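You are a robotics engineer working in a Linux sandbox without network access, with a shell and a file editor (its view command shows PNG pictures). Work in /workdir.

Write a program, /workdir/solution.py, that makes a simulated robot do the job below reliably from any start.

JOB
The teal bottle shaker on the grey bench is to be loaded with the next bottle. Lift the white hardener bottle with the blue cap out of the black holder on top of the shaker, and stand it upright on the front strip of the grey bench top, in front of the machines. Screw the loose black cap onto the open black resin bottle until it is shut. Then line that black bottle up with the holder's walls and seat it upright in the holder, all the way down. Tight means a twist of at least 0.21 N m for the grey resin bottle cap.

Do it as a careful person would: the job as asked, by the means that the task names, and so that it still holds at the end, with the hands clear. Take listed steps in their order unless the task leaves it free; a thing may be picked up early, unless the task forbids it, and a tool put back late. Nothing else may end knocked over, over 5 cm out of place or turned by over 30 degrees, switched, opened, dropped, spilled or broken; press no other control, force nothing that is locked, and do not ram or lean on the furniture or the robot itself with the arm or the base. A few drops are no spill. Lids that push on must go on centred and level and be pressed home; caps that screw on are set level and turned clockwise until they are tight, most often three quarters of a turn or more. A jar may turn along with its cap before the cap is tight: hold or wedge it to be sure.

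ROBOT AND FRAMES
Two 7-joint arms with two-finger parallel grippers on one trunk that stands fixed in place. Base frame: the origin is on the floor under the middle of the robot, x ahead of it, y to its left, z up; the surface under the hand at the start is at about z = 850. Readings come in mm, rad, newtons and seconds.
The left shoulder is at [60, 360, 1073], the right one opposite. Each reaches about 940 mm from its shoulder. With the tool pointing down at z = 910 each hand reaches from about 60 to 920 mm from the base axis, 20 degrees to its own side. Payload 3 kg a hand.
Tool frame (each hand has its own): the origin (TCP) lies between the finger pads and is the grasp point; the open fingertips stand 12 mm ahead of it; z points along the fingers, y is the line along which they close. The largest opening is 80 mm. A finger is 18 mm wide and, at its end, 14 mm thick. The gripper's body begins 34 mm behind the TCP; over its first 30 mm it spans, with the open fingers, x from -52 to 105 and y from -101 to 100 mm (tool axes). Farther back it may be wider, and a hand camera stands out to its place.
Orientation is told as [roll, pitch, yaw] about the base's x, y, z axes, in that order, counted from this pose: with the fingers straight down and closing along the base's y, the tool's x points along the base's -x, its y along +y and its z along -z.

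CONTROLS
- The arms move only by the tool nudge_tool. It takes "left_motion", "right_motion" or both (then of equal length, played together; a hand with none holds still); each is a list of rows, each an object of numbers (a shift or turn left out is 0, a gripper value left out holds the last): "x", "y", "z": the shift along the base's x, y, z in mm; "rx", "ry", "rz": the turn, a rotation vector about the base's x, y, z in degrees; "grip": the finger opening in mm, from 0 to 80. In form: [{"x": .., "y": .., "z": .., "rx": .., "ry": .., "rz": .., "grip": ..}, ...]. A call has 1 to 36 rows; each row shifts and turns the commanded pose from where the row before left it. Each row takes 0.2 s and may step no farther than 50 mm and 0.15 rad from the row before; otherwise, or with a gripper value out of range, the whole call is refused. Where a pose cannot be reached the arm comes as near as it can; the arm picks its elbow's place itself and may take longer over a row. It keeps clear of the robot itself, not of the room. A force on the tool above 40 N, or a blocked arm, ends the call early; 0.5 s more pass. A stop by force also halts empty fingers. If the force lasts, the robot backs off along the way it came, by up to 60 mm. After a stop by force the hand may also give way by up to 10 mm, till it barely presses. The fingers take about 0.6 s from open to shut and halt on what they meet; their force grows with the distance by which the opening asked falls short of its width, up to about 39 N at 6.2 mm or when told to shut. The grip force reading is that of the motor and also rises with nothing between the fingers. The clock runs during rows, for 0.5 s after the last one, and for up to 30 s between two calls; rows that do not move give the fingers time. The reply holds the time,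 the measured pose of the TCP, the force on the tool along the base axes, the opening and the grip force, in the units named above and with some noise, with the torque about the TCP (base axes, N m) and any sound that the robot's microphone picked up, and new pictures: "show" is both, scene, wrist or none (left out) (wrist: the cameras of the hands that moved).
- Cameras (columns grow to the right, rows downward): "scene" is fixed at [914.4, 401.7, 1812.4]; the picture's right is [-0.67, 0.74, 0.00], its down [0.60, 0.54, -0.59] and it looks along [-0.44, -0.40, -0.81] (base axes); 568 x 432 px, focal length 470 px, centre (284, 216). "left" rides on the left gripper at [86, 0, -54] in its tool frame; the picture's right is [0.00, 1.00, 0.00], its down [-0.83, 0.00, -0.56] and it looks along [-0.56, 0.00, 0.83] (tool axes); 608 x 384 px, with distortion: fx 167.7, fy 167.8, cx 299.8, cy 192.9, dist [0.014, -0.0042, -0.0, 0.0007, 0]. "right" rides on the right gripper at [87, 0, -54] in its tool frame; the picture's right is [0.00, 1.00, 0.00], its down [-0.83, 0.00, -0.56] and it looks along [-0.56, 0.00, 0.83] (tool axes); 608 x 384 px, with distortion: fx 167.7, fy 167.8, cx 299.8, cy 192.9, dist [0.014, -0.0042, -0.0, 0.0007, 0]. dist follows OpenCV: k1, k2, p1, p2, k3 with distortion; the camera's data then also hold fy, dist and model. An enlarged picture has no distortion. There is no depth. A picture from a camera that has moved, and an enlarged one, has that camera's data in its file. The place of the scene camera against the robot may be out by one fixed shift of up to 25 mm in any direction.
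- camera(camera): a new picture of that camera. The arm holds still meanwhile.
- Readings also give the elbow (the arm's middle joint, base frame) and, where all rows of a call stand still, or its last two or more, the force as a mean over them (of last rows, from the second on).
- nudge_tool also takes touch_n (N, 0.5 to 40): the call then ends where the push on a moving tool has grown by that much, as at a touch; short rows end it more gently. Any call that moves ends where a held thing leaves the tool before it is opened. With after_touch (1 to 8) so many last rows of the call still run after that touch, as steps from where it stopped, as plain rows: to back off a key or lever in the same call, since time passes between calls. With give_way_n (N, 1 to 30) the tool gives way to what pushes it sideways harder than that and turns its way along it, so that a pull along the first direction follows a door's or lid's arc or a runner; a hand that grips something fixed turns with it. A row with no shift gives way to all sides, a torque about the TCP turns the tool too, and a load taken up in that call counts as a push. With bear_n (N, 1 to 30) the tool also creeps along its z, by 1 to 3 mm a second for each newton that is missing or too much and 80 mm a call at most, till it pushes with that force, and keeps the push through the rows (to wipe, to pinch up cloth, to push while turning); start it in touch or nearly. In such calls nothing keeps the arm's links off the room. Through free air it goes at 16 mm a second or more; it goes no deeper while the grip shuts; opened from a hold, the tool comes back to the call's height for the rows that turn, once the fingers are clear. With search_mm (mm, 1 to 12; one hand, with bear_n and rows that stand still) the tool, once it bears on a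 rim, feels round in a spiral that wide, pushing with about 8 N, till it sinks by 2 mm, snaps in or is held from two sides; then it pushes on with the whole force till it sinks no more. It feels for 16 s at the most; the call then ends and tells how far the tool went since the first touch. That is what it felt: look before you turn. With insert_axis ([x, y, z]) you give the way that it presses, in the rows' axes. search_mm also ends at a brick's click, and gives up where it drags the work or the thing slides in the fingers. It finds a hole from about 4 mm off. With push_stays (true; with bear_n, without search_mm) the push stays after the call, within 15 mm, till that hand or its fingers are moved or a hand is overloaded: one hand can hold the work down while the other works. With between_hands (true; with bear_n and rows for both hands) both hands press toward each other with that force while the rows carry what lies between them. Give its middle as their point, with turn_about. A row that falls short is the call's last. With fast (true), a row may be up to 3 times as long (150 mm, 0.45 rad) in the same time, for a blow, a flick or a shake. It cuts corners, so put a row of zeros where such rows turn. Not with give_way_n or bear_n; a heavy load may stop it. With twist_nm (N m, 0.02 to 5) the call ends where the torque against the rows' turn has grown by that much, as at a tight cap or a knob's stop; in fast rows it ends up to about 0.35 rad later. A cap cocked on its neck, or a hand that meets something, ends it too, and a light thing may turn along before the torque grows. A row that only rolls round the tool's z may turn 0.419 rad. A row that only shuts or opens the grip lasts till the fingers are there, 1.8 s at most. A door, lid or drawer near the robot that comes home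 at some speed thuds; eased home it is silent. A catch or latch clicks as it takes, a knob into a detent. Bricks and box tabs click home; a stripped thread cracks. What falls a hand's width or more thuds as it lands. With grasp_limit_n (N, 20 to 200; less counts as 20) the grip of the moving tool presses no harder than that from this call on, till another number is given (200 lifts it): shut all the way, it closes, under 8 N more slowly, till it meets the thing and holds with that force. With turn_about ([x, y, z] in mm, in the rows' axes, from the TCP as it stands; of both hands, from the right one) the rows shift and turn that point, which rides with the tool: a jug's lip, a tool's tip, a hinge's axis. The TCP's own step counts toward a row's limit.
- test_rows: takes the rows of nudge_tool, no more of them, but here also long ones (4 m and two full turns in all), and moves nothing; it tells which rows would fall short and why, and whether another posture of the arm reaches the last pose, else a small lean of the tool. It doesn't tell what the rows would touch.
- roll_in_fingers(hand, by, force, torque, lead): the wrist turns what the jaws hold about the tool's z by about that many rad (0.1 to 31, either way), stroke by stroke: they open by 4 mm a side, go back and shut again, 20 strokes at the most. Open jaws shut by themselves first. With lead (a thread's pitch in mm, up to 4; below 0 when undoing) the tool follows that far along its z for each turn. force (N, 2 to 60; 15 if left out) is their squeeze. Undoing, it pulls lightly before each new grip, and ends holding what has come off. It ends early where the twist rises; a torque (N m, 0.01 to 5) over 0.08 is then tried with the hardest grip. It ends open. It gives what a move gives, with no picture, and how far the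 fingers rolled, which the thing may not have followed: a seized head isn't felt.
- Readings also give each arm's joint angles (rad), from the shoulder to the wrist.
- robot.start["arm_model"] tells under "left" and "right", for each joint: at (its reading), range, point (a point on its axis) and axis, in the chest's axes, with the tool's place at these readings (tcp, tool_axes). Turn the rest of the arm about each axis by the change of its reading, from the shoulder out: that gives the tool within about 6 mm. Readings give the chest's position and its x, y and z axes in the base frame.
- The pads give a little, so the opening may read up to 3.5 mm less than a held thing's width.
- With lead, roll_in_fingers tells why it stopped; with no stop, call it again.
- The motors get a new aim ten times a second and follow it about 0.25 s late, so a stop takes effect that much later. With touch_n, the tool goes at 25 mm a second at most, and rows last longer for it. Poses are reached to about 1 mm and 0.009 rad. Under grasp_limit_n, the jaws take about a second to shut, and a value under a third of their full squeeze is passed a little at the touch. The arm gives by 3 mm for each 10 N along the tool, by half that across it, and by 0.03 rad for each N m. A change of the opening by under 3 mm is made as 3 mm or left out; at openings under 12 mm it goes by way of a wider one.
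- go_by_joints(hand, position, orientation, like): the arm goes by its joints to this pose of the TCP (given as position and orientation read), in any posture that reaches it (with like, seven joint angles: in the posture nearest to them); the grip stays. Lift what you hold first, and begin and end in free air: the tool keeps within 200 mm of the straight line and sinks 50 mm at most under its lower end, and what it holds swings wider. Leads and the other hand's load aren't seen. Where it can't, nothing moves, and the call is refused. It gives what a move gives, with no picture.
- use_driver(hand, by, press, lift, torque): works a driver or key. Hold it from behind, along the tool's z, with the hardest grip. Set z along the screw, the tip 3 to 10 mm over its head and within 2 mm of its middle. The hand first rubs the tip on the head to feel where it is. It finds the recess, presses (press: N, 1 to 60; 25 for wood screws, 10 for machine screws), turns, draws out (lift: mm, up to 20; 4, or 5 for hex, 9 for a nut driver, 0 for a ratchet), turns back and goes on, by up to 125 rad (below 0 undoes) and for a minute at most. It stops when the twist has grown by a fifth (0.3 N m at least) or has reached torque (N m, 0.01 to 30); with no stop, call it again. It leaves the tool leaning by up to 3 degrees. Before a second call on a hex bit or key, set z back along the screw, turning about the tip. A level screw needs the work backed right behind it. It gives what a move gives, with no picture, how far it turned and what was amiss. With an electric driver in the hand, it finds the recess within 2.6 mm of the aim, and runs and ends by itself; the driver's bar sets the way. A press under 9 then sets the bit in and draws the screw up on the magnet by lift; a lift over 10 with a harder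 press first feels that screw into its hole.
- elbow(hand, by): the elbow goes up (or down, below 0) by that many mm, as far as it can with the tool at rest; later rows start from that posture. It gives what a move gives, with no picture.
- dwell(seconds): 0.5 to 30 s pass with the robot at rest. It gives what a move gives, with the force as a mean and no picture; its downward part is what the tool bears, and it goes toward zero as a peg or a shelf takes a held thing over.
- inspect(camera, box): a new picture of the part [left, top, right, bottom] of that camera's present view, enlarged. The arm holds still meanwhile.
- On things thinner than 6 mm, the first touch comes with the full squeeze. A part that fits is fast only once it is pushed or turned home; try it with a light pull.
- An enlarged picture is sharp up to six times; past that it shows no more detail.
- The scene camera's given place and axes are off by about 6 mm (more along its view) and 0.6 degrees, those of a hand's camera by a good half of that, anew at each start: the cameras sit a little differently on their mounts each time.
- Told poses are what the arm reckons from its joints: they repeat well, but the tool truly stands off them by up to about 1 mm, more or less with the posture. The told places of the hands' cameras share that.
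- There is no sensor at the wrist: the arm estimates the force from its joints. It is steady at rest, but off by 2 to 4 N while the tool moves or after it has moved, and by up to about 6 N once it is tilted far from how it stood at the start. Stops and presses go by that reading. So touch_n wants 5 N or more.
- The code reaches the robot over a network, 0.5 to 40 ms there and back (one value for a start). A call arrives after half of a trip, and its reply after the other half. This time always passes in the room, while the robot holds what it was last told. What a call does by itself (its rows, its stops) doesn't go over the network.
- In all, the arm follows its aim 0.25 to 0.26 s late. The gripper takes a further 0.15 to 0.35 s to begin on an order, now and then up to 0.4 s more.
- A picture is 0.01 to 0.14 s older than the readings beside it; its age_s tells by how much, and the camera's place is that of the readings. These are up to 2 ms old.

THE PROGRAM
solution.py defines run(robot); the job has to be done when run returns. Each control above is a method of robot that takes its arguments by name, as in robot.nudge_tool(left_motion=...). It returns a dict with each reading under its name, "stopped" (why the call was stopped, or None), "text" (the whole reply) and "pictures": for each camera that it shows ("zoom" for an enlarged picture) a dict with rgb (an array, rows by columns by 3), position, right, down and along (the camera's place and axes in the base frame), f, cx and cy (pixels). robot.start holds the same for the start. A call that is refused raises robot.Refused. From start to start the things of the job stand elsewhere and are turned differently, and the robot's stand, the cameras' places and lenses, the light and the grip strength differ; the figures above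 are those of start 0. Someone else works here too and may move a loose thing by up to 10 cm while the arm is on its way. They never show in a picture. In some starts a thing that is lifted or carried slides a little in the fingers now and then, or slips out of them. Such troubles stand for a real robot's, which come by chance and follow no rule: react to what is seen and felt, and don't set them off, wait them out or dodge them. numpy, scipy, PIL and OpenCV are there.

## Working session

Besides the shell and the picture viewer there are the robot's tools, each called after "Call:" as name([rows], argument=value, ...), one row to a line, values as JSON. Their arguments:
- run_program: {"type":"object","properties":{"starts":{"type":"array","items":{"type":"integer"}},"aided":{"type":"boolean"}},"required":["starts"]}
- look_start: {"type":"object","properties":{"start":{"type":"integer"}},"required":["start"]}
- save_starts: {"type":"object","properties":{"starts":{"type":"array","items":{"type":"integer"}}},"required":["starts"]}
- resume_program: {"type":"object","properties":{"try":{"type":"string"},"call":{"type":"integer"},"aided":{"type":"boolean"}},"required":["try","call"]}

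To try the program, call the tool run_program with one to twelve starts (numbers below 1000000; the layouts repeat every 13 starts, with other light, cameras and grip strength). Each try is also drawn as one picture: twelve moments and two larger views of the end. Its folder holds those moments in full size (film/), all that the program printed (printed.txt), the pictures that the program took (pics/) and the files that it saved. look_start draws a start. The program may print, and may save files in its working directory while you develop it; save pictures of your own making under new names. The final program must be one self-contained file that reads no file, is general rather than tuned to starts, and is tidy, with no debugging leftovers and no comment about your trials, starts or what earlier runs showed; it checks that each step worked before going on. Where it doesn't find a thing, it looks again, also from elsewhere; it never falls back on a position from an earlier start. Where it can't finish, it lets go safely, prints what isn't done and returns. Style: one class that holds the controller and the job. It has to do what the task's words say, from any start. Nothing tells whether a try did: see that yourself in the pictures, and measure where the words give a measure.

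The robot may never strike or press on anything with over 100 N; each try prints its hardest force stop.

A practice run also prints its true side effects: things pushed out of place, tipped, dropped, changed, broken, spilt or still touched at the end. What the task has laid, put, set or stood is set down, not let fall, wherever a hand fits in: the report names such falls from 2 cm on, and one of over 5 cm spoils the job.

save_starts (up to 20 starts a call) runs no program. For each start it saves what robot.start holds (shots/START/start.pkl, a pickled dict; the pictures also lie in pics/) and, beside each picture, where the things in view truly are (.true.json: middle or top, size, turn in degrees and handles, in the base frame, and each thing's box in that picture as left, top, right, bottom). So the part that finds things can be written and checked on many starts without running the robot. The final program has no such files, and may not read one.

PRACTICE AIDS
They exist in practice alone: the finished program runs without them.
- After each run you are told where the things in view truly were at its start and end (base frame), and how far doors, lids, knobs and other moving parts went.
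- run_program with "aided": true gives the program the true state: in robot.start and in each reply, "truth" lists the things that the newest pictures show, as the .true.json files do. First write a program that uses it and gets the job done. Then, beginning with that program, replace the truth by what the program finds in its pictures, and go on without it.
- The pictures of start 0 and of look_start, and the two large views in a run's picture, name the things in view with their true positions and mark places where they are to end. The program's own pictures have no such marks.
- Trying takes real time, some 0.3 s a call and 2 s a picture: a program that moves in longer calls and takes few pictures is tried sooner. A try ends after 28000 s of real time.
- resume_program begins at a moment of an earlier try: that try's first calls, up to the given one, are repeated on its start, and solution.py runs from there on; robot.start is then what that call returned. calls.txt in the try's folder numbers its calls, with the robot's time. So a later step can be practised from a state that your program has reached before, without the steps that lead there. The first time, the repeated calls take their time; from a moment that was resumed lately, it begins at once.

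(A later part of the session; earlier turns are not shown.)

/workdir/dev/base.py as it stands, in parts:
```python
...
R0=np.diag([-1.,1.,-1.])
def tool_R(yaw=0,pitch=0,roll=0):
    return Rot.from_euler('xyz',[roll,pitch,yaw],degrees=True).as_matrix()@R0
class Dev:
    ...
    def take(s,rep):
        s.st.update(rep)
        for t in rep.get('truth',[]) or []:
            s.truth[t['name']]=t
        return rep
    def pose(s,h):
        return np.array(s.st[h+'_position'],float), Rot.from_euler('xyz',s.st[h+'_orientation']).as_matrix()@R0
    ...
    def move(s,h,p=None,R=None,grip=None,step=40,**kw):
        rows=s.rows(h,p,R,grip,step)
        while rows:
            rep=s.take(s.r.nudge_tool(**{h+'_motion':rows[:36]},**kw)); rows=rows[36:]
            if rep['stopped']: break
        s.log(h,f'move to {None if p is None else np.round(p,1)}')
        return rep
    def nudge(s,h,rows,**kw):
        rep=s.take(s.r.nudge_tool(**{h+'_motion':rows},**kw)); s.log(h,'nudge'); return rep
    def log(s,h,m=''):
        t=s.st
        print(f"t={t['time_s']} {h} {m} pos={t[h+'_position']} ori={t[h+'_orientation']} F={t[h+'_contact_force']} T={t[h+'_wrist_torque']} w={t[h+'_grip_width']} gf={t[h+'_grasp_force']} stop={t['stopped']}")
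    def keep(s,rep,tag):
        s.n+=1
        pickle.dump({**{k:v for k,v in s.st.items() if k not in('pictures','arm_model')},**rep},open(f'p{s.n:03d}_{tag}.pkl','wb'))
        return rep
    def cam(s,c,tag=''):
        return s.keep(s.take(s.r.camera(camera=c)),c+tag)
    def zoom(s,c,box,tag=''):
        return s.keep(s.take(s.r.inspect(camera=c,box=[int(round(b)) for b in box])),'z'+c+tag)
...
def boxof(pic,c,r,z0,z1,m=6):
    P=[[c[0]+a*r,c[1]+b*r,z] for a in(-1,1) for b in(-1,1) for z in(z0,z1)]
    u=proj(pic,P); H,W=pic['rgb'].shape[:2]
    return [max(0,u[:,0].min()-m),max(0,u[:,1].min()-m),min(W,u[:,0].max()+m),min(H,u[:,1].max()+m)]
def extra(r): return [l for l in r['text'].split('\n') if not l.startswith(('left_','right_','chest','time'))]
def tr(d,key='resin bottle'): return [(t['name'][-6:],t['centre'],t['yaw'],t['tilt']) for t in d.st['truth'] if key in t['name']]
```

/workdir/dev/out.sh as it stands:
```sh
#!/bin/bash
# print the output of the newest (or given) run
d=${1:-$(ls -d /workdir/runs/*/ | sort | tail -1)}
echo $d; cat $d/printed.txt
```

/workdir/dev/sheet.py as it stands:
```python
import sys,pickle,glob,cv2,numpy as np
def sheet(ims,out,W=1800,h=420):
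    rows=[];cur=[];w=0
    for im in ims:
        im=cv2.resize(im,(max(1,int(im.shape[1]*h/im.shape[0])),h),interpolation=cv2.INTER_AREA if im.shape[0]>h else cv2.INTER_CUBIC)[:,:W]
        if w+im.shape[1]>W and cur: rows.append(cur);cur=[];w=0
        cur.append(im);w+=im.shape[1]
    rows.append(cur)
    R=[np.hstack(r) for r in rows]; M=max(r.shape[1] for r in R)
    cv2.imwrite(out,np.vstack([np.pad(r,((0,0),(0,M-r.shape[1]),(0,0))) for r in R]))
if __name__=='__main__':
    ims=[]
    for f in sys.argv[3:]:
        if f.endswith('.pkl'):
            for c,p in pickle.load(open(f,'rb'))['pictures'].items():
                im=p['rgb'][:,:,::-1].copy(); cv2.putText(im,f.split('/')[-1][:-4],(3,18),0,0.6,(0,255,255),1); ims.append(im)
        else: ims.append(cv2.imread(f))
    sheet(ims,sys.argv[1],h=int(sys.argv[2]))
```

```bash
cd /workdir; cat > dev/e4.py <<'E'
def rpy(R): return [float(a) for a in Rot.from_matrix(R@R0.T).as_euler('xyz')]
def run(robot):
    d=Dev(robot); T=d.truth
    g=lambda n: np.array(T[n].get('centre',T[n].get('top')),float)
    B=g('grey resin bottle'); C=g('grey resin bottle cap')
    d.move('left',[330,420,1200])
    d.move('right',[C[0],C[1]-80,1200])
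    yaw=-10
    R=tool_R(yaw,-90)@np.diag([-1,-1,1]); ax=R[:,2]
    G=np.array([B[0],B[1],910])-6*ax
    pre=G-ax*90+[0,0,60]
    r=d.take(robot.go_by_joints(hand='left',position=[float(a) for a in pre],orientation=rpy(R),like=[1.63,0.77,-0.79,2.03,-2.26,0.86,0])); print(r['text'])
    d.cam('scene'); d.cam('left')
    d.move('left',G-ax*70,R,step=20); print(d.st['left_joint angles'],d.st['left_elbow'])
    d.cam('left')
    d.move('left',G,R,step=10); print(d.st['left_joint angles'],d.st['left_elbow'],tr(d))
    d.nudge('left',[{'grip':0},{},{}],show='wrist'); print(tr(d))
    sc=d.cam('scene')['pictures']['scene']
    d.zoom('scene',boxof(sc,B-[60,0,0],100,850,1060))
    d.move('right',[C[0],C[1],1100],tool_R(90,0))
    d.move('right',[C[0],C[1],1060],None)
    d.cam('right')
E
cat dev/base.py dev/e4.py > solution.py
```

```text
(no output)
```

Call:
run_program(starts=[8], aided=true)

```text
start 8: the program ran to its end; ended at 16 s after 14 calls; force stops 0; side effects: grey resin is still touched; picture: runs/005_start8/film.png
truly, at the start (base frame, mm): hardener bottle middle [740.0, -190.0, 1020.0], turned 90.0 degrees; resin bench front edge top [510.0, 360.0, 850.0], turned -90.0 degrees; grey resin bottle middle [532.0, -93.0, 934.0], turned 99.0 degrees; hardener bottle cap middle [740.0, -190.0, 1087.0], turned 90.0 degrees; ultrasonic cleaner lid middle [754.0, 130.0, 1005.0], turned to -0.0 degrees (shut 0.0, open 95.0); ultrasonic cleaner clean button middle [674.0, 155.0, 898.0], slid to -0.0 (shut 0.0, open 3.0); ultrasonic cleaner power switch middle [674.0, 200.0, 902.0], turned to -7.0 degrees (shut -7.0, open 7.0); bottle shaker holder middle [740.0, -190.0, 960.0], slid to -0.0 (shut -8.0, open 8.0); bottle shaker mix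 button middle [645.0, -175.0, 898.0], slid to -0.0 (shut 0.0, open 3.0); grey resin bottle cap middle [500.0, -250.0, 860.0], turned 90.0 degrees; bottle shaker power switch middle [645.0, -135.0, 902.0], turned to -7.0 degrees (shut -7.0, open 7.0); stirring stick middle [646.0, -460.0, 920.0], turned 90.0 degrees; bottle shaker plug middle [690.0, -345.0, 882.0], turned 90.0 degrees; sooty hot end middle [520.0, 150.0, 873.0], turned -90.0 degrees; sooty hot end middle [520.0, 80.0, 873.0], turned -90.0 degrees; stirrer pot middle [630.0, -460.0, 890.0], turned 90.0 degrees
truly, at the end (base frame, mm): hardener bottle middle [740.0, -190.0, 1020.0], turned 90.0 degrees; resin bench front edge top [510.0, 360.0, 850.0], turned -90.0 degrees; grey resin bottle middle [532.0, -93.0, 934.0], turned 99.0 degrees; bottle shaker holder well top [740.0, -190.0, 946.0], turned -90.0 degrees; bottle shaker power switch middle [645.0, -135.0, 902.0], turned to -7.0 degrees (shut -7.0, open 7.0); bottle shaker mix button middle [645.0, -175.0, 898.0], slid to -0.0 (shut 0.0, open 3.0); grey resin bottle cap middle [500.0, -250.0, 860.0], turned 90.0 degrees; sooty hot end middle [520.0, 80.0, 873.0], turned -90.0 degrees; bottle shaker middle [740.0, -190.0, 892.0], turned -90.0 degrees; bottle shaker holder middle [740.0, -190.0, 960.0], slid to -0.0 (shut -8.0, open 8.0); resin bench fourth top drawer middle [628.0, -166.0, 700.0], slid to 0.0 (shut 0.0, open 360.0); sooty hot end middle [520.0, 150.0, 873.0], turned -90.0 degrees; hardener bottle cap middle [740.0, -190.0, 1087.0], turned 90.0 degrees; bottle shaker plug middle [690.0, -345.0, 882.0], turned 90.0 degrees; ultrasonic cleaner clean button middle [674.0, 155.0, 898.0], slid to -0.0 (shut 0.0, open 3.0); stirring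 stick middle [646.0, -460.0, 920.0], turned 90.0 degrees
truly, parts that move: ultrasonic cleaner lid turns from 0 (shut) to 95 (open) degrees: -0 at the start, -0 to -0 on the way, -0 at the end; ultrasonic cleaner clean button slides from 0 (shut) to 3 (open) mm: -0 at the start, -0 to -0 on the way, -0 at the end; ultrasonic cleaner power switch turns from -7 (shut) to 7 (open) degrees: -7 at the start, -7 to -7 on the way, -7 at the end; bottle shaker holder slides from -8 (shut) to 8 (open) mm: -0 at the start, -0 to -0 on the way, -0 at the end; bottle shaker mix button slides from 0 (shut) to 3 (open) mm: -0 at the start, -0 to -0 on the way, -0 at the end; bottle shaker power switch turns from -7 (shut) to 7 (open) degrees: -7 at the start, -7 to -7 on the way, -7 at the end; curing chamber door turns from 0 (shut) to 110 (open) degrees: 0 at the start, 0 to 0 on the way, 0 at the end; vacuum pot power switch turns from -7 (shut) to 7 (open) degrees: -7 at the start, -7 to -7 on the way, -7 at the end
t=2.5 left move to [ 330  420 1200] pos=[330.5, 420.1, 1199.1] ori=[-0.003, -0.002, 0.0] F=[-0.8, 1.8, 0.3] T=[-0.12, -0.18, -0.05] w=80.1 gf=0.1 stop=None
t=3.5 right move to [ 500. -330. 1200.] pos=[499.7, -329.6, 1199.3] ori=[0.002, -0.004, 0.002] F=[1.6, -0.4, -0.1] T=[0.11, 0.27, 0.02] w=80.1 gf=0.0 stop=None
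time_s: 7.1
left_position: [437.6, -76.4, 969.5]
left_orientation: [-2.988, 1.569, -0.023]
left_contact_force: [1.2, -0.8, -3.0]
left_wrist_torque: [-0.31, -0.21, 0.28]
left_grip_width: 80.1
left_grasp_force: 0.0
left_joint angles: [1.946, 0.401, -0.841, 2.384, -2.032, 1.079, -0.272]
left_elbow: [54.0, 175.1, 1341.9]
right_position: [499.8, -329.9, 1199.8]
right_orientation: [0.0, -0.002, 0.002]
right_contact_force: [1.9, -1.8, -1.0]
right_wrist_torque: [0.43, 0.4, 0.06]
right_grip_width: 80.1
right_grasp_force: 0.0
right_joint angles: [0.044, -0.379, 0.021, 2.136, 0.007, 1.382, 0.059]
right_elbow: [20.0, -359.9, 1396.9]
chest position: [0.0, 0.1, 1072.9]
chest axes: [[1.0, 0.0, 0.0], [0.0, 1.0, 0.0], [0.0, 0.0, 1.0]]
t=8.5 left move to [457.2 -79.8 910. ] pos=[457.2, -79.2, 910.0] ori=[0.946, 1.568, -2.37] F=[-1.1, -0.5, -2.3] T=[-0.38, -0.28, 0.09] w=80.1 gf=0.0 stop=None
[1.833, 0.609, -0.749, 2.288, -2.018, 1.04, -0.138] [55.1, 123.1, 1297.9]
t=10.6 left move to [526.1 -92.  910. ] pos=[525.9, -92.9, 910.7] ori=[0.661, 1.567, -2.653] F=[-1.5, -0.5, -2.1] T=[-0.3, 0.04, 0.06] w=80.1 gf=0.1 stop=None
[1.696, 0.717, -0.763, 2.117, -2.089, 0.93, -0.119] [85.1, 102.1, 1271.8] [('bottle', [532.0, -93.0, 934.0], 99.0, 0), ('le cap', [500.0, -250.0, 860.0], 90.0, 0)]
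t=12.1 left nudge pos=[525.9, -93.1, 910.9] ori=[-0.017, 1.569, 2.949] F=[-0.8, -1.3, -2.0] T=[-0.57, -0.04, -0.09] w=69.5 gf=32.5 stop=None
[('bottle', [532.0, -94.0, 934.0], 99.0, 0), ('le cap', [500.0, -250.0, 860.0], 90.0, 0)]
t=15.3 right move to [ 500. -250. 1100.] pos=[499.7, -250.2, 1099.7] ori=[-0.002, 0.005, 1.572] F=[-1.3, -2.1, 0.4] T=[0.22, -0.15, 0.15] w=80.1 gf=0.0 stop=None
t=16.0 right move to [ 500. -250. 1060.] pos=[499.3, -250.9, 1060.8] ori=[-0.002, 0.004, 1.569] F=[0.5, -0.3, 0.2] T=[0.33, 0.01, 0.01] w=80.1 gf=0.1 stop=None
```

```bash
cd /workdir; dev/out.sh | cut -c1-300 | head -12; python3 dev/sheet.py v/a.png 400 $(ls -d runs/*/ | tail -1)p0*.pkl
```

```text
/workdir/runs/005_start8/
t=2.5 left move to [ 330  420 1200] pos=[330.5, 420.1, 1199.1] ori=[-0.003, -0.002, 0.0] F=[-0.8, 1.8, 0.3] T=[-0.12, -0.18, -0.05] w=80.1 gf=0.1 stop=None
t=3.5 right move to [ 500. -330. 1200.] pos=[499.7, -329.6, 1199.3] ori=[0.002, -0.004, 0.002] F=[1.6, -0.4, -0.1] T=[0.11, 0.27, 0.02] w=80.1 gf=0.0 stop=None
time_s: 7.1
left_position: [437.6, -76.4, 969.5]
left_orientation: [-2.988, 1.569, -0.023]
left_contact_force: [1.2, -0.8, -3.0]
left_wrist_torque: [-0.31, -0.21, 0.28]
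left_grip_width: 80.1
left_grasp_force: 0.0
```

View /workdir/v/a.png

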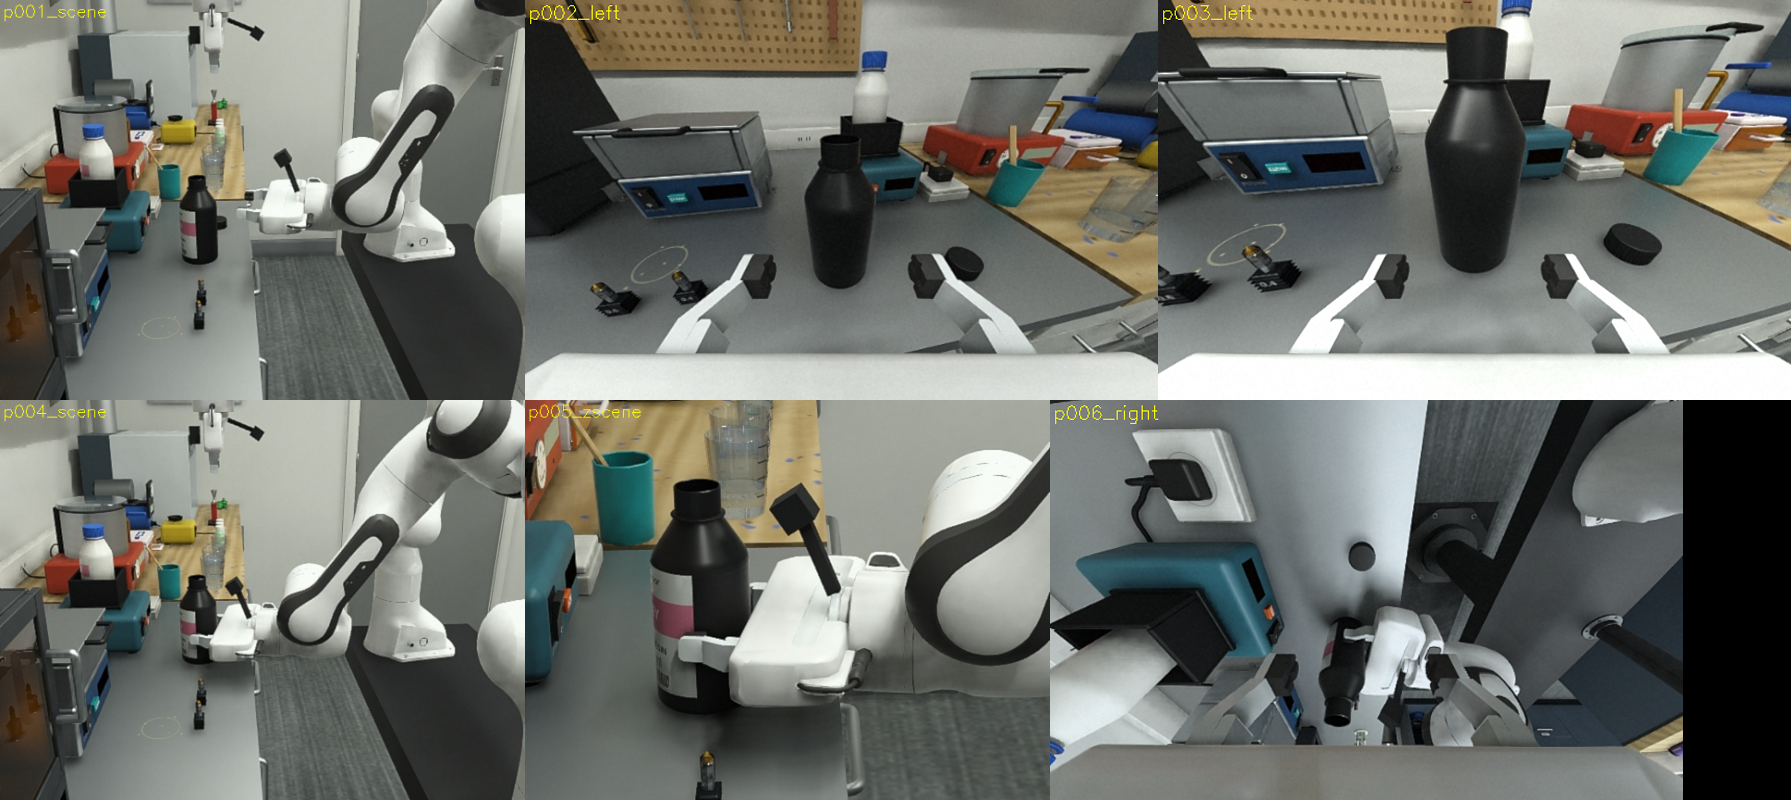

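```bash
cd /workdir; cat >> dev/base.py <<'E'
import warnings; warnings.simplefilter('ignore')
def rpy(R): return [float(a) for a in Rot.from_matrix(R@R0.T).as_euler('xyz')]
def both(d): return f"L: F={d.st['left_contact_force']} T={d.st['left_wrist_torque']} p={d.st['left_position']}"
E
cat > dev/e5.py <<'E'
def run(robot):
    d=Dev(robot); T=d.truth
    g=lambda n: np.array(T[n].get('centre',T[n].get('top')),float)
    B=g('grey resin bottle'); C=g('grey resin bottle cap')
    d.move('left',[330,420,1200])
    d.move('right',[C[0],C[1],1100],tool_R(90,0))
    d.move('right',[C[0],C[1],900],None)
    d.move('right',[C[0],C[1],865],None,step=10)
    d.nudge('right',[{'grip':0},{},{}])
    d.move('right',[C[0],C[1],1060],None)
    d.move('right',[C[0]+30,C[1]-50,1120],None)
    R=tool_R(-10,-90)@np.diag([-1,-1,1]); ax=R[:,2]
    G=np.array([B[0],B[1],910])-6*ax
    pre=G-ax*90+[0,0,60]
    r=d.take(robot.go_by_joints(hand='left',position=[float(a) for a in pre],orientation=rpy(R),like=[1.63,0.77,-0.79,2.03,-2.26,0.86,0]))
    d.move('left',G-ax*70,R,step=20)
    d.move('left',G,R,step=10)
    d.nudge('left',[{'grip':0},{},{}])
    d.move('right',[B[0],B[1],1060],tool_R(150,0))
    d.move('right',[B[0],B[1],1040],tool_R(150,0),step=10)
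    d.cam('scene'); d.cam('left'); d.cam('right')
    r=d.nudge('right',[{'z':-2}]*15,touch_n=5,show='wrist'); print(tr(d),both(d))
    r=d.take(robot.roll_in_fingers(hand='right',by=9,force=20,torque=0.35,lead=3)); d.log('right'); print(extra(r),both(d))
    d.cam('right'); print(tr(d))
    d.cam('left'); d.cam('scene')
E
cat dev/base.py dev/e5.py > solution.py
```

```text
(no output)
```

Call:
run_program(starts=[8], aided=true)

```text
start 8: the program ran to its end; ended at 55 s after 21 calls; force stops 0; side effects: grey resin is still touched; picture: runs/006_start8/film.png
truly, at the start (base frame, mm): hardener bottle middle [740.0, -190.0, 1020.0], turned 90.0 degrees; resin bench front edge top [510.0, 360.0, 850.0], turned -90.0 degrees; grey resin bottle middle [532.0, -93.0, 934.0], turned 99.0 degrees; hardener bottle cap middle [740.0, -190.0, 1087.0], turned 90.0 degrees; ultrasonic cleaner lid middle [754.0, 130.0, 1005.0], turned to -0.0 degrees (shut 0.0, open 95.0); ultrasonic cleaner clean button middle [674.0, 155.0, 898.0], slid to -0.0 (shut 0.0, open 3.0); ultrasonic cleaner power switch middle [674.0, 200.0, 902.0], turned to -7.0 degrees (shut -7.0, open 7.0); bottle shaker holder middle [740.0, -190.0, 960.0], slid to -0.0 (shut -8.0, open 8.0); bottle shaker mix button middle [645.0, -175.0, 898.0], slid to -0.0 (shut 0.0, open 3.0); grey resin bottle cap middle [500.0, -250.0, 860.0], turned 90.0 degrees; bottle shaker power switch middle [645.0, -135.0, 902.0], turned to -7.0 degrees (shut -7.0, open 7.0); stirring stick middle [646.0, -460.0, 920.0], turned 90.0 degrees; bottle shaker plug middle [690.0, -345.0, 882.0], turned 90.0 degrees; sooty hot end middle [520.0, 150.0, 873.0], turned -90.0 degrees; sooty hot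 end middle [520.0, 80.0, 873.0], turned -90.0 degrees; stirrer pot middle [630.0, -460.0, 890.0], turned 90.0 degrees
truly, at the end (base frame, mm): hardener bottle middle [740.0, -190.0, 1020.0], turned 90.0 degrees; resin bench front edge top [510.0, 360.0, 850.0], turned -90.0 degrees; grey resin bottle middle [533.0, -93.0, 934.0], turned 95.0 degrees; grey resin bottle cap middle [533.0, -93.0, 1012.0], turned -119.0 degrees; bottle shaker power switch middle [645.0, -135.0, 902.0], turned to -7.0 degrees (shut -7.0, open 7.0); bottle shaker mix button middle [645.0, -175.0, 898.0], slid to -0.0 (shut 0.0, open 3.0); sooty hot end middle [520.0, 80.0, 873.0], turned -90.0 degrees; bottle shaker middle [740.0, -190.0, 892.0], turned -90.0 degrees; bottle shaker holder middle [740.0, -190.0, 960.0], slid to -0.0 (shut -8.0, open 8.0); hardener bottle cap middle [740.0, -190.0, 1087.0], turned 90.0 degrees; resin bench fourth top drawer middle [628.0, -166.0, 700.0], slid to 0.0 (shut 0.0, open 360.0); sooty hot end middle [520.0, 150.0, 873.0], turned -90.0 degrees; ultrasonic cleaner clean button middle [674.0, 155.0, 898.0], slid to -0.0 (shut 0.0, open 3.0); bottle shaker plug middle [690.0, -345.0, 882.0], turned 90.0 degrees; ultrasonic cleaner lid middle [754.0, 130.0, 1005.0], turned to -0.0 degrees (shut 0.0, open 95.0); ultrasonic cleaner power switch middle [674.0, 200.0, 902.0], turned to -7.0 degrees (shut -7.0, open 7.0)
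truly, parts that move: ultrasonic cleaner lid turns from 0 (shut) to 95 (open) degrees: -0 at the start, -0 to -0 on the way, -0 at the end; ultrasonic cleaner clean button slides from 0 (shut) to 3 (open) mm: -0 at the start, -0 to -0 on the way, -0 at the end; ultrasonic cleaner power switch turns from -7 (shut) to 7 (open) degrees: -7 at the start, -7 to -7 on the way, -7 at the end; bottle shaker holder slides from -8 (shut) to 8 (open) mm: -0 at the start, -0 to -0 on the way, -0 at the end; bottle shaker mix button slides from 0 (shut) to 3 (open) mm: -0 at the start, -0 to -0 on the way, -0 at the end; bottle shaker power switch turns from -7 (shut) to 7 (open) degrees: -7 at the start, -7 to -7 on the way, -7 at the end; curing chamber door turns from 0 (shut) to 110 (open) degrees: 0 at the start, 0 to 0 on the way, 0 at the end; resin bench fourth top drawer slides from 0 (shut) to 360 (open) mm: 0 at the start, 0 to 0 on the way, 0 at the end
9] T=[0.38, 0.07, 0.14] w=80.1 gf=0.1 stop=None
t=7.2 right move to [ 500. -250.  900.] pos=[500.0, -250.3, 900.4] ori=[0.002, 0.0, 1.571] F=[1.0, -1.1, 0.1] T=[0.29, 0.21, 0.19] w=80.1 gf=0.0 stop=None
t=8.5 right move to [ 500. -250.  865.] pos=[499.7, -249.8, 865.3] ori=[0.002, 0.0, 1.569] F=[-0.3, -1.1, 0.2] T=[0.36, 0.05, 0.18] w=80.1 gf=0.1 stop=None
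t=10.4 right nudge pos=[499.7, -249.8, 865.4] ori=[0.002, 0.0, 1.569] F=[-0.2, -1.1, 0.2] T=[0.36, 0.05, 0.18] w=38.5 gf=32.0 stop=None
t=11.9 right move to [ 500. -250. 1060.] pos=[499.9, -250.0, 1060.2] ori=[0.002, 0.0, 1.569] F=[0.6, -1.3, -1.2] T=[0.31, 0.12, 0.0] w=38.5 gf=32.6 stop=None
t=13.0 right move to [ 530. -300. 1120.] pos=[530.7, -299.6, 1118.9] ori=[0.004, 0.0, 1.571] F=[0.2, -0.2, 0.7] T=[0.21, -0.05, -0.04] w=38.5 gf=31.6 stop=None
t=18.0 left move to [457.2 -79.8 910. ] pos=[457.0, -79.2, 909.9] ori=[-1.531, 1.569, 1.438] F=[-1.5, -1.3, -3.0] T=[-0.39, -0.43, 0.24] w=80.1 gf=0.0 stop=None
t=20.1 left move to [526.1 -92.  910. ] pos=[526.2, -91.9, 910.0] ori=[-1.323, 1.568, 1.646] F=[-2.2, -2.3, -1.2] T=[-0.51, -0.1, 0.32] w=80.1 gf=0.1 stop=None
t=21.6 left nudge pos=[526.1, -92.0, 910.2] ori=[-1.484, 1.571, 1.486] F=[-1.9, -2.7, -1.5] T=[-0.38, -0.14, 0.36] w=69.7 gf=32.3 stop=None
t=23.9 right move to [ 532.  -93. 1060.] pos=[531.6, -92.6, 1059.9] ori=[-0.005, -0.002, 2.616] F=[1.3, -1.6, -0.5] T=[0.19, 0.16, 0.02] w=38.5 gf=32.3 stop=None
t=24.9 right move to [ 532.  -93. 1040.] pos=[532.1, -93.0, 1040.3] ori=[0.002, 0.003, 2.618] F=[-0.6, -2.3, 0.4] T=[0.46, -0.04, 0.22] w=38.5 gf=31.8 stop=None
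t=28.0 right nudge pos=[532.2, -92.5, 1019.8] ori=[0.002, 0.001, 2.618] F=[0.5, -0.2, 0.4] T=[0.14, 0.04, 0.12] w=38.5 gf=31.9 stop=stopped in row 13 (right hand): the force on the tool changed by as much as was asked; the commanded pose now lies on the row's line, as far along as the tool got
[('bottle', [532.0, -93.0, 934.0], 99.0, 0), ('le cap', [532.0, -93.0, 1015.0], 150.0, 0)] L: F=[-0.4, -3.1, -1.4] T=[-0.5, -0.11, 0.38] p=[525.8, -92.2, 910.0]
t=55.1 right  pos=[532.4, -92.4, 1017.0] ori=[0.005, 0.01, 2.065] F=[-0.2, -1.4, -0.6] T=[0.36, -0.04, -0.01] w=58.7 gf=0.0 stop=the twist at the wrist rose to the torque asked for
['fingers rolled: 4.346', 'strokes: 4', 'stopped: the twist at the wrist rose to the torque asked for'] L: F=[1.0, -1.6, -2.2] T=[-0.29, -0.15, 0.17] p=[525.8, -92.2, 909.9]
[('bottle', [533.0, -93.0, 934.0], 95.0, 0), ('le cap', [533.0, -93.0, 1012.0], -119.0, 0)]
```

```bash
cd /workdir; dev/out.sh | cut -c1-600 | tail -8; tail -12 $(ls -d runs/*/ | tail -1)calls.txt; python3 dev/sheet.py v/a.png 330 $(ls -d runs/*/ | tail -1)p0*.pkl
```

```text
t=21.6 left nudge pos=[526.1, -92.0, 910.2] ori=[-1.484, 1.571, 1.486] F=[-1.9, -2.7, -1.5] T=[-0.38, -0.14, 0.36] w=69.7 gf=32.3 stop=None
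t=23.9 right move to [ 532.  -93. 1060.] pos=[531.6, -92.6, 1059.9] ori=[-0.005, -0.002, 2.616] F=[1.3, -1.6, -0.5] T=[0.19, 0.16, 0.02] w=38.5 gf=32.3 stop=None
t=24.9 right move to [ 532.  -93. 1040.] pos=[532.1, -93.0, 1040.3] ori=[0.002, 0.003, 2.618] F=[-0.6, -2.3, 0.4] T=[0.46, -0.04, 0.22] w=38.5 gf=31.8 stop=None
t=28.0 right nudge pos=[532.2, -92.5, 1019.8] ori=[0.002, 0.001, 2.618] F=[0.5, -0.2, 0.4] T=[0.14, 0.04, 0.12] w=38.5 gf=31.9 stop=stopped in row 13 (right hand): the force on the tool changed by as much as was asked; the commanded pose now lies on the row's line, as far along as the tool got
[('bottle', [532.0, -93.0, 934.0], 99.0, 0), ('le cap', [532.0, -93.0, 1015.0], 150.0, 0)] L: F=[-0.4, -3.1, -1.4] T=[-0.5, -0.11, 0.38] p=[525.8, -92.2, 910.0]
t=55.1 right  pos=[532.4, -92.4, 1017.0] ori=[0.005, 0.01, 2.065] F=[-0.2, -1.4, -0.6] T=[0.36, -0.04, -0.01] w=58.7 gf=0.0 stop=the twist at the wrist rose to the torque asked for
['fingers rolled: 4.346', 'strokes: 4', 'stopped: the twist at the wrist rose to the torque asked for'] L: F=[1.0, -1.6, -2.2] T=[-0.29, -0.15, 0.17] p=[525.8, -92.2, 909.9]
[('bottle', [533.0, -93.0, 934.0], 95.0, 0), ('le cap', [533.0, -93.0, 1012.0], -119.0, 0)]
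10 20.1 s nudge_tool
11 21.6 s nudge_tool
12 23.9 s nudge_tool
13 24.9 s nudge_tool
14 24.9 s camera
15 24.9 s camera
16 24.9 s camera
17 28.0 s nudge_tool
18 55.1 s roll_in_fingers
19 55.2 s camera
20 55.2 s camera
21 55.2 s camera
```

View /workdir/v/a.png

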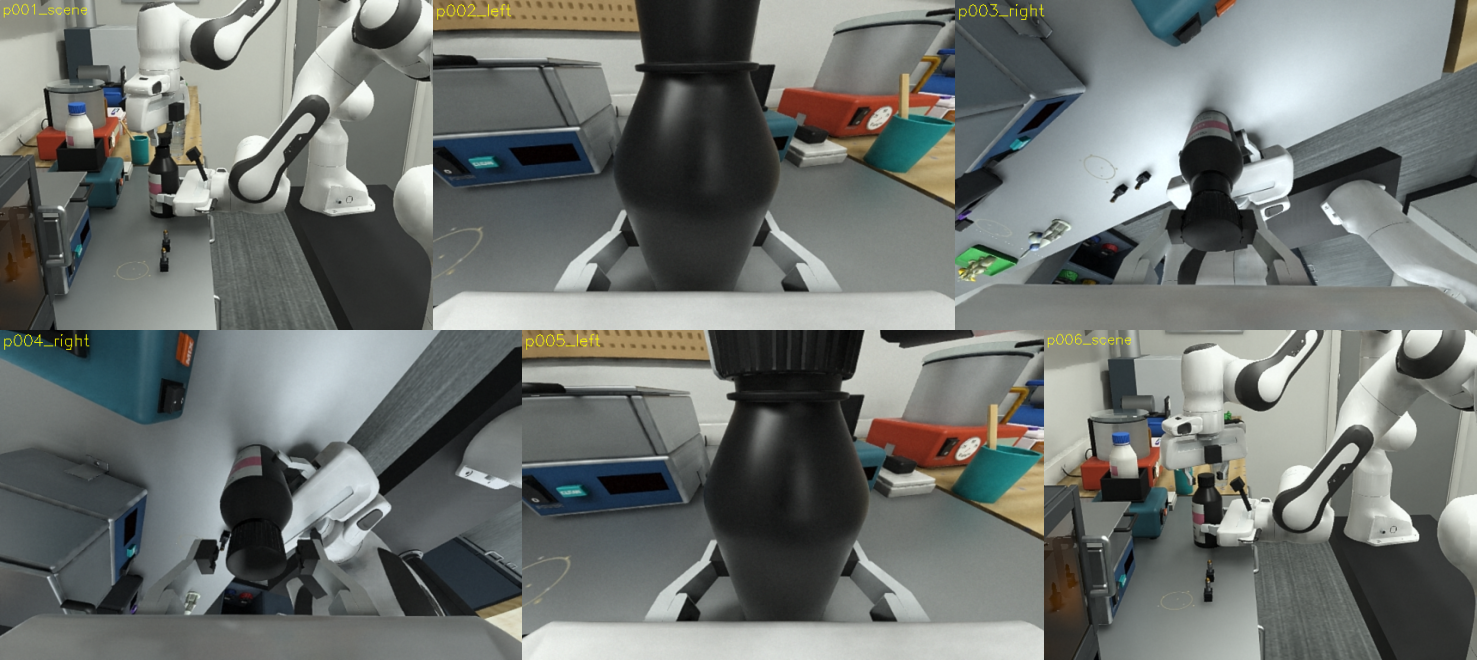

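```bash
cd /workdir; cat > dev/e6.py <<'E'
def run(robot):
    d=Dev(robot)
    def lg():
        s=d.st; print('yaw %.2f'%np.degrees(s['right_orientation'][2]),'RT',s['right_wrist_torque'][2],'RF',s['right_contact_force'],'LT',s['left_wrist_torque'][2],'LF',s['left_contact_force'],s['right_grip_width'],[(a[2]) for a in tr(d)], extra(s)[1:] )
    d.take(robot.nudge_tool(right_motion=[{'grip':0},{},{}],show='wrist')); lg()
    for i in range(26):
        d.take(robot.nudge_tool(right_motion=[{'rz':-1.0 if i<14 else -3},{},{}],show='wrist' if i%2 else 'none')); lg()
    d.take(robot.nudge_tool(right_motion=[{'grip':60},{},{}],show='wrist')); lg()
E
cat dev/base.py dev/e6.py > solution.py
```

```text
(no output)
```

Call:
resume_program(try="006_start8", call=18, aided=true)

```text
start 8: the program ran to its end; ended at 87 s after 28 calls; force stops 0; side effects: grey resin is still touched; picture: runs/007_start8/film.png
truly, at the start (base frame, mm): hardener bottle middle [740.0, -190.0, 1020.0], turned 90.0 degrees; resin bench front edge top [510.0, 360.0, 850.0], turned -90.0 degrees; grey resin bottle middle [532.0, -93.0, 934.0], turned 99.0 degrees; hardener bottle cap middle [740.0, -190.0, 1087.0], turned 90.0 degrees; ultrasonic cleaner lid middle [754.0, 130.0, 1005.0], turned to -0.0 degrees (shut 0.0, open 95.0); ultrasonic cleaner clean button middle [674.0, 155.0, 898.0], slid to -0.0 (shut 0.0, open 3.0); ultrasonic cleaner power switch middle [674.0, 200.0, 902.0], turned to -7.0 degrees (shut -7.0, open 7.0); bottle shaker holder middle [740.0, -190.0, 960.0], slid to -0.0 (shut -8.0, open 8.0); bottle shaker mix button middle [645.0, -175.0, 898.0], slid to -0.0 (shut 0.0, open 3.0); grey resin bottle cap middle [500.0, -250.0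, 860.0], turned 90.0 degrees; bottle shaker power switch middle [645.0, -135.0, 902.0], turned to -7.0 degrees (shut -7.0, open 7.0); stirring stick middle [646.0, -460.0, 920.0], turned 90.0 degrees; bottle shaker plug middle [690.0, -345.0, 882.0], turned 90.0 degrees; sooty hot end middle [520.0, 150.0, 873.0], turned -90.0 degrees; sooty hot end middle [520.0, 80.0, 873.0], turned -90.0 degrees; stirrer pot middle [630.0, -460.0, 890.0], turned 90.0 degrees
truly, at the end (base frame, mm): hardener bottle middle [740.0, -190.0, 1020.0], turned 90.0 degrees; resin bench front edge top [510.0, 360.0, 850.0], turned -90.0 degrees; grey resin bottle middle [533.0, -93.0, 934.0], turned 95.0 degrees; bottle shaker holder well top [740.0, -190.0, 946.0], turned -90.0 degrees; grey resin bottle cap middle [533.0, -93.0, 1012.0], turned -124.0 degrees; bottle shaker power switch middle [645.0, -135.0, 902.0], turned to -7.0 degrees (shut -7.0, open 7.0); bottle shaker mix button middle [645.0, -175.0, 898.0], slid to -0.0 (shut 0.0, open 3.0); sooty hot end middle [520.0, 80.0, 873.0], turned -90.0 degrees; bottle shaker middle [740.0, -190.0, 892.0], turned -90.0 degrees; bottle shaker holder middle [740.0, -190.0, 960.0], slid to -0.0 (shut -8.0, open 8.0); hardener bottle cap middle [740.0, -190.0, 1087.0], turned 90.0 degrees; resin bench fourth top drawer middle [628.0, -166.0, 700.0], slid to 0.0 (shut 0.0, open 360.0); sooty hot end middle [520.0, 150.0, 873.0], turned -90.0 degrees; ultrasonic cleaner clean button middle [674.0, 155.0, 898.0], slid to -0.0 (shut 0.0, open 3.0); bottle shaker plug middle [690.0, -345.0, 882.0], turned 90.0 degrees; ultrasonic cleaner lid middle [754.0, 130.0, 1005.0], turned to -0.0 degrees (shut 0.0, open 95.0)
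truly, parts that move: ultrasonic cleaner lid turns from 0 (shut) to 95 (open) degrees: -0 at the start, -0 to -0 on the way, -0 at the end; ultrasonic cleaner clean button slides from 0 (shut) to 3 (open) mm: -0 at the start, -0 to -0 on the way, -0 at the end; ultrasonic cleaner power switch turns from -7 (shut) to 7 (open) degrees: -7 at the start, -7 to -7 on the way, -7 at the end; bottle shaker holder slides from -8 (shut) to 8 (open) mm: -0 at the start, -0 to -0 on the way, -0 at the end; bottle shaker mix button slides from 0 (shut) to 3 (open) mm: -0 at the start, -0 to -0 on the way, -0 at the end; bottle shaker power switch turns from -7 (shut) to 7 (open) degrees: -7 at the start, -7 to -7 on the way, -7 at the end; curing chamber door turns from 0 (shut) to 110 (open) degrees: 0 at the start, 0 to 0 on the way, 0 at the end; resin bench fourth top drawer slides from 0 (shut) to 360 (open) mm: 0 at the start, 0 to 0 on the way, 0 at the end
119.0] []
yaw 117.69 RT 0.24 RF [-0.4, -1.9, -0.1] LT -0.19 LF [0.8, -1.5, -2.2] 38.7 [95.0, -119.0] []
yaw 116.88 RT 0.43 RF [0.7, -0.9, -0.3] LT -0.32 LF [0.9, -1.0, -2.1] 38.7 [94.0, -120.0] []
yaw 115.68 RT 0.45 RF [0.6, -0.2, 0.9] LT -0.32 LF [0.7, -1.1, -1.7] 38.7 [94.0, -121.0] []
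yaw 114.88 RT 0.46 RF [-0.2, -1.6, -0.3] LT -0.31 LF [0.4, -1.0, -1.8] 38.7 [94.0, -122.0] []
yaw 113.67 RT 0.51 RF [-0.1, 0.4, -0.3] LT -0.36 LF [1.1, -0.8, -2.2] 38.7 [94.0, -123.0] []
yaw 112.87 RT 0.44 RF [0.3, -1.3, 0.2] LT -0.36 LF [0.9, -0.7, -1.7] 38.7 [94.0, -124.0] []
yaw 112.01 RT 0.42 RF [1.2, -1.9, 0.1] LT -0.35 LF [1.1, -0.3, -1.8] 38.7 [94.0, -125.0] []
yaw 111.21 RT 0.6 RF [0.3, -0.5, 0.0] LT -0.31 LF [1.1, -0.4, -2.1] 38.7 [94.0, -125.0] []
yaw 110.18 RT 0.59 RF [-0.4, -0.3, -0.8] LT -0.36 LF [1.1, -0.4, -1.9] 38.5 [94.0, -125.0] []
yaw 109.21 RT 0.54 RF [0.0, -1.2, -1.5] LT -0.31 LF [1.0, -0.8, -1.9] 38.5 [94.0, -125.0] []
yaw 108.40 RT 0.79 RF [1.1, -2.8, -0.1] LT -0.55 LF [1.2, -0.8, -2.2] 38.5 [94.0, -125.0] []
yaw 107.43 RT 0.83 RF [0.7, -0.4, 0.5] LT -0.5 LF [0.9, -1.1, -2.4] 38.5 [94.0, -125.0] []
yaw 106.68 RT 1.01 RF [1.1, -0.4, 0.3] LT -0.77 LF [0.6, -1.5, -2.7] 38.5 [94.0, -126.0] []
yaw 105.88 RT 1.15 RF [0.6, -0.9, -0.4] LT -0.87 LF [0.8, -1.7, -2.4] 38.5 [93.0, -126.0] []
yaw 102.90 RT 1.07 RF [0.8, 0.6, -0.4] LT -0.85 LF [0.7, -2.3, -3.0] 38.5 [93.0, -126.0] []
yaw 100.10 RT 1.3 RF [1.0, 0.1, -0.3] LT -0.87 LF [0.2, -2.8, -2.5] 38.5 [93.0, -126.0] []
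yaw 96.60 RT 0.96 RF [0.7, 1.8, 0.3] LT -0.69 LF [0.1, -3.6, -2.5] 38.9 [93.0, -126.0] []
yaw 93.39 RT 0.83 RF [0.9, 0.4, -0.2] LT -0.6 LF [-0.7, -2.1, -2.4] 38.9 [93.0, -126.0] []
yaw 90.30 RT 0.78 RF [-0.3, 1.5, -0.9] LT -0.44 LF [-0.3, -2.8, -2.6] 38.9 [94.0, -126.0] []
yaw 87.32 RT 0.66 RF [1.4, -0.1, -0.1] LT -0.38 LF [-0.7, -1.8, -2.3] 38.7 [94.0, -126.0] []
yaw 84.34 RT 0.59 RF [2.6, -0.5, -0.4] LT -0.25 LF [-0.7, -1.9, -3.8] 38.5 [94.0, -125.0] []
yaw 81.36 RT 0.88 RF [3.1, 0.4, -0.7] LT -0.51 LF [-0.4, -2.1, -3.3] 38.5 [93.0, -126.0] []
yaw 79.30 RT 1.11 RF [2.1, 0.0, -0.5] LT -0.77 LF [-0.3, -2.4, -3.3] 38.5 [93.0, -126.0] []
yaw 75.97 RT 1.19 RF [1.2, 0.2, -0.7] LT -0.77 LF [-0.4, -2.2, -2.5] 38.5 [93.0, -126.0] []
yaw 72.59 RT 0.89 RF [0.6, 0.9, -1.4] LT -0.48 LF [-0.2, -2.3, -2.7] 38.7 [93.0, -126.0] []
yaw 69.61 RT 0.93 RF [3.2, -1.4, 0.5] LT -0.66 LF [-1.0, -0.6, -2.0] 38.9 [93.0, -126.0] []
yaw 68.12 RT 0.06 RF [0.8, 0.3, -0.9] LT 0.22 LF [0.9, -0.4, -3.2] 59.8 [95.0, -124.0] []
```

```bash
cd /workdir; dev/out.sh | cut -c1-200 | head -12
```

```text
/workdir/runs/007_start8/
yaw 118.26 RT -0.03 RF [-0.5, -1.6, -0.4] LT 0.06 LF [0.8, -1.4, -2.3] 38.7 [95.0, -119.0] []
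yaw 117.69 RT 0.24 RF [-0.4, -1.9, -0.1] LT -0.19 LF [0.8, -1.5, -2.2] 38.7 [95.0, -119.0] []
yaw 116.88 RT 0.43 RF [0.7, -0.9, -0.3] LT -0.32 LF [0.9, -1.0, -2.1] 38.7 [94.0, -120.0] []
yaw 115.68 RT 0.45 RF [0.6, -0.2, 0.9] LT -0.32 LF [0.7, -1.1, -1.7] 38.7 [94.0, -121.0] []
yaw 114.88 RT 0.46 RF [-0.2, -1.6, -0.3] LT -0.31 LF [0.4, -1.0, -1.8] 38.7 [94.0, -122.0] []
yaw 113.67 RT 0.51 RF [-0.1, 0.4, -0.3] LT -0.36 LF [1.1, -0.8, -2.2] 38.7 [94.0, -123.0] []
yaw 112.87 RT 0.44 RF [0.3, -1.3, 0.2] LT -0.36 LF [0.9, -0.7, -1.7] 38.7 [94.0, -124.0] []
yaw 112.01 RT 0.42 RF [1.2, -1.9, 0.1] LT -0.35 LF [1.1, -0.3, -1.8] 38.7 [94.0, -125.0] []
yaw 111.21 RT 0.6 RF [0.3, -0.5, 0.0] LT -0.31 LF [1.1, -0.4, -2.1] 38.7 [94.0, -125.0] []
yaw 110.18 RT 0.59 RF [-0.4, -0.3, -0.8] LT -0.36 LF [1.1, -0.4, -1.9] 38.5 [94.0, -125.0] []
yaw 109.21 RT 0.54 RF [0.0, -1.2, -1.5] LT -0.31 LF [1.0, -0.8, -1.9] 38.5 [94.0, -125.0] []
```

```bash
cd /workdir; cat > dev/e7.py <<'E'
def run(robot):
    d=Dev(robot); T=d.truth
    d.log=lambda *a:None
    g=lambda n: np.array(T[n].get('centre',T[n].get('top')),float)
    names=['hardener bottle','grey resin bottle','grey resin bottle cap']
    last={}; out=open('log.txt','w')
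    def mv(h,p,R=None,step=40,tag='',held=None,rows=None,**kw):
        if rows: r=d.nudge(h,rows,show='wrist',**kw)
        else: r=d.move(h,p,R,step=step,show='wrist',**kw)
        d.keep(r,tag)
        P,_=d.pose(h); msg=''
        for n in names:
            c=g(n)
            if n==held or (held==names[1] and n==names[2]): msg+=f' | {n[-9:]} rel {(c-P).round(0)} tilt {T[n]["tilt"]}'
            elif n in last and np.abs(c-last[n]).max()>2: msg+=f' | MOVED {n} {last[n]}->{c} tilt {T[n]["tilt"]}'
            last[n]=c
        if p is not None and np.linalg.norm(P-p)>4: msg+=f' | SHORT {P}'
        print(d.st['time_s'],tag,P.round(0),'w',d.st[h+'_grip_width'],'gf',d.st[h+'_grasp_force'],'Fz',d.st[h+'_contact_force'][2],msg,[e[:70] for e in extra(r) if 'joints allow' not in e],file=out,flush=True)
    E=g('resin bench front edge'); W=np.array([E[0]+230,E[1]-550,946])
    d.move('left',[300,560,1230])
    C=g(names[2]); B=g(names[1]); M=(B+C)/2
    for y in (0,75,150): mv('right',[M[0],M[1],1120],tool_R(y),tag='cal')
    mv('right',[M[0],M[1],1170],tool_R(0),tag='cal')
    R=tool_R(10,-25); Hc=g('hardener bottle cap')
    mv('right',Hc+[-20,0,70],R,tag='overH')
    Hc=g('hardener bottle cap')
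    mv('right',Hc+[-8,0,35],R,tag='overH2',step=20)
    Hc=g('hardener bottle cap')
    mv('right',Hc,R,step=15,tag='atH')
    H=names[0]
    mv('right',None,rows=[{'grip':0},{},{}],tag='gripH',held=H)
    mv('right',Hc+[0,0,20],R,step=10,tag='lift',held=H)
    mv('right',Hc+[0,0,95],R,step=20,tag='lift2',held=H)
    S=np.array([E[0],E[1]-85,0])
    mv('right',[E[0]+60,Hc[1]+100,1185],tool_R(25,-25),tag='carry',held=H,step=30)
    mv('right',[S[0],S[1],1180],tool_R(45,-25),tag='carry2',held=H,step=30)
    mv('right',[S[0],S[1],1010],None,step=25,tag='lower',held=H)
    mv('right',None,rows=[{'z':-3}]*10,touch_n=6,tag='touch',held=H)
    d.nudge('right',[{'grip':80},{},{}]); last.pop(H)
    mv('right',[S[0],S[1],1120],None,tag='placed')
    C=g(names[2])
    mv('right',[C[0],C[1],1120],tool_R(60,0),tag='overC')
    C=g(names[2]); B=g(names[1]); yaw=np.degrees(np.arctan2(*(B-C)[1::-1]))
    mv('right',[C[0],C[1],1060],tool_R(yaw,0),tag='overC2')
    C=g(names[2])
    mv('right',[C[0],C[1],910],None,tag='overC3')
    C=g(names[2])
    mv('right',[C[0],C[1],865],None,step=10,tag='atC')
    H=names[2]
    mv('right',None,rows=[{'grip':0},{},{}],tag='gripC',held=H)
    mv('right',[C[0],C[1],900],None,step=15,tag='liftC',held=H)
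    mv('right',[C[0],C[1],1060],None,tag='liftC2',held=H)
    B=g(names[1])
    mv('right',[B[0]+10,B[1]-110,1130],tool_R(90),tag='waitC',held=H)
    B=g(names[1])
    R=tool_R(-10,-90)@np.diag([-1,-1,1]); ax=R[:,2]
    G=np.array([B[0],B[1],910])-6*ax
    d.take(robot.go_by_joints(hand='left',position=[float(a) for a in G-ax*110+[0,0,60]],orientation=rpy(R),like=[1.63,0.77,-0.79,2.03,-2.26,0.86,0]))
    mv('left',G-ax*70,R,step=20,tag='preL')
    B=g(names[1]); G=np.array([B[0],B[1],910])-6*ax
    mv('left',G-ax*50,R,step=20,tag='preL2')
    mv('left',G,R,step=10,tag='atL')
    mv('left',None,rows=[{'grip':0},{},{}],tag='gripL')
    B=g(names[1])
    mv('right',[B[0],B[1],1080],tool_R(90,0),tag='overB',held=H)
    mv('right',[B[0],B[1],1040],tool_R(90,0),step=10,tag='overB2',held=H)
    mv('right',None,rows=[{'z':-2}]*15,touch_n=6,tag='onB',held=H)
    r=d.take(robot.roll_in_fingers(hand='right',by=9,force=20,torque=0.35,lead=3)); print(extra(r),file=out); last.pop(H)
    mv('right',None,rows=[{'z':20}]*3,tag='capped')
    mv('left',None,rows=[{'grip':80},{}],tag='openL')
    mv('left',G-ax*90,R,step=15,tag='backL')
    d.take(robot.go_by_joints(hand='left',position=[300,500,1200],orientation=[0,0,0],like=[0,0,0,1.9,0,1.4,0]))
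    B=g(names[1]); R=tool_R(10,-25)
    mv('right',[B[0]-8,B[1],1060],R,tag='overB3')
    B=g(names[1])
    d.nudge('right',[{'grip':80}])
    mv('right',[B[0],B[1],1012],R,step=15,tag='atB')
    H=names[1]
    mv('right',None,rows=[{'grip':0},{},{}],tag='gripB',held=H)
    mv('right',[B[0],B[1],1035],R,step=10,tag='liftB',held=H)
    mv('right',[B[0],B[1],1185],R,step=25,tag='liftB2',held=H)
    mv('right',[W[0],W[1],1185],R,step=25,tag='overW',held=H)
    mv('right',[W[0],W[1],1125],R,step=10,tag='inW',held=H)
    mv('right',None,rows=[{'z':-3}]*10,touch_n=7,tag='seat',held=H)
    d.nudge('right',[{'grip':80},{},{}]); last.pop(H); last.pop(names[2])
    mv('right',[W[0]-30,W[1],1190],R,step=20,tag='done')
E
cat dev/base.py dev/e7.py > solution.py
```

```text
(no output)
```

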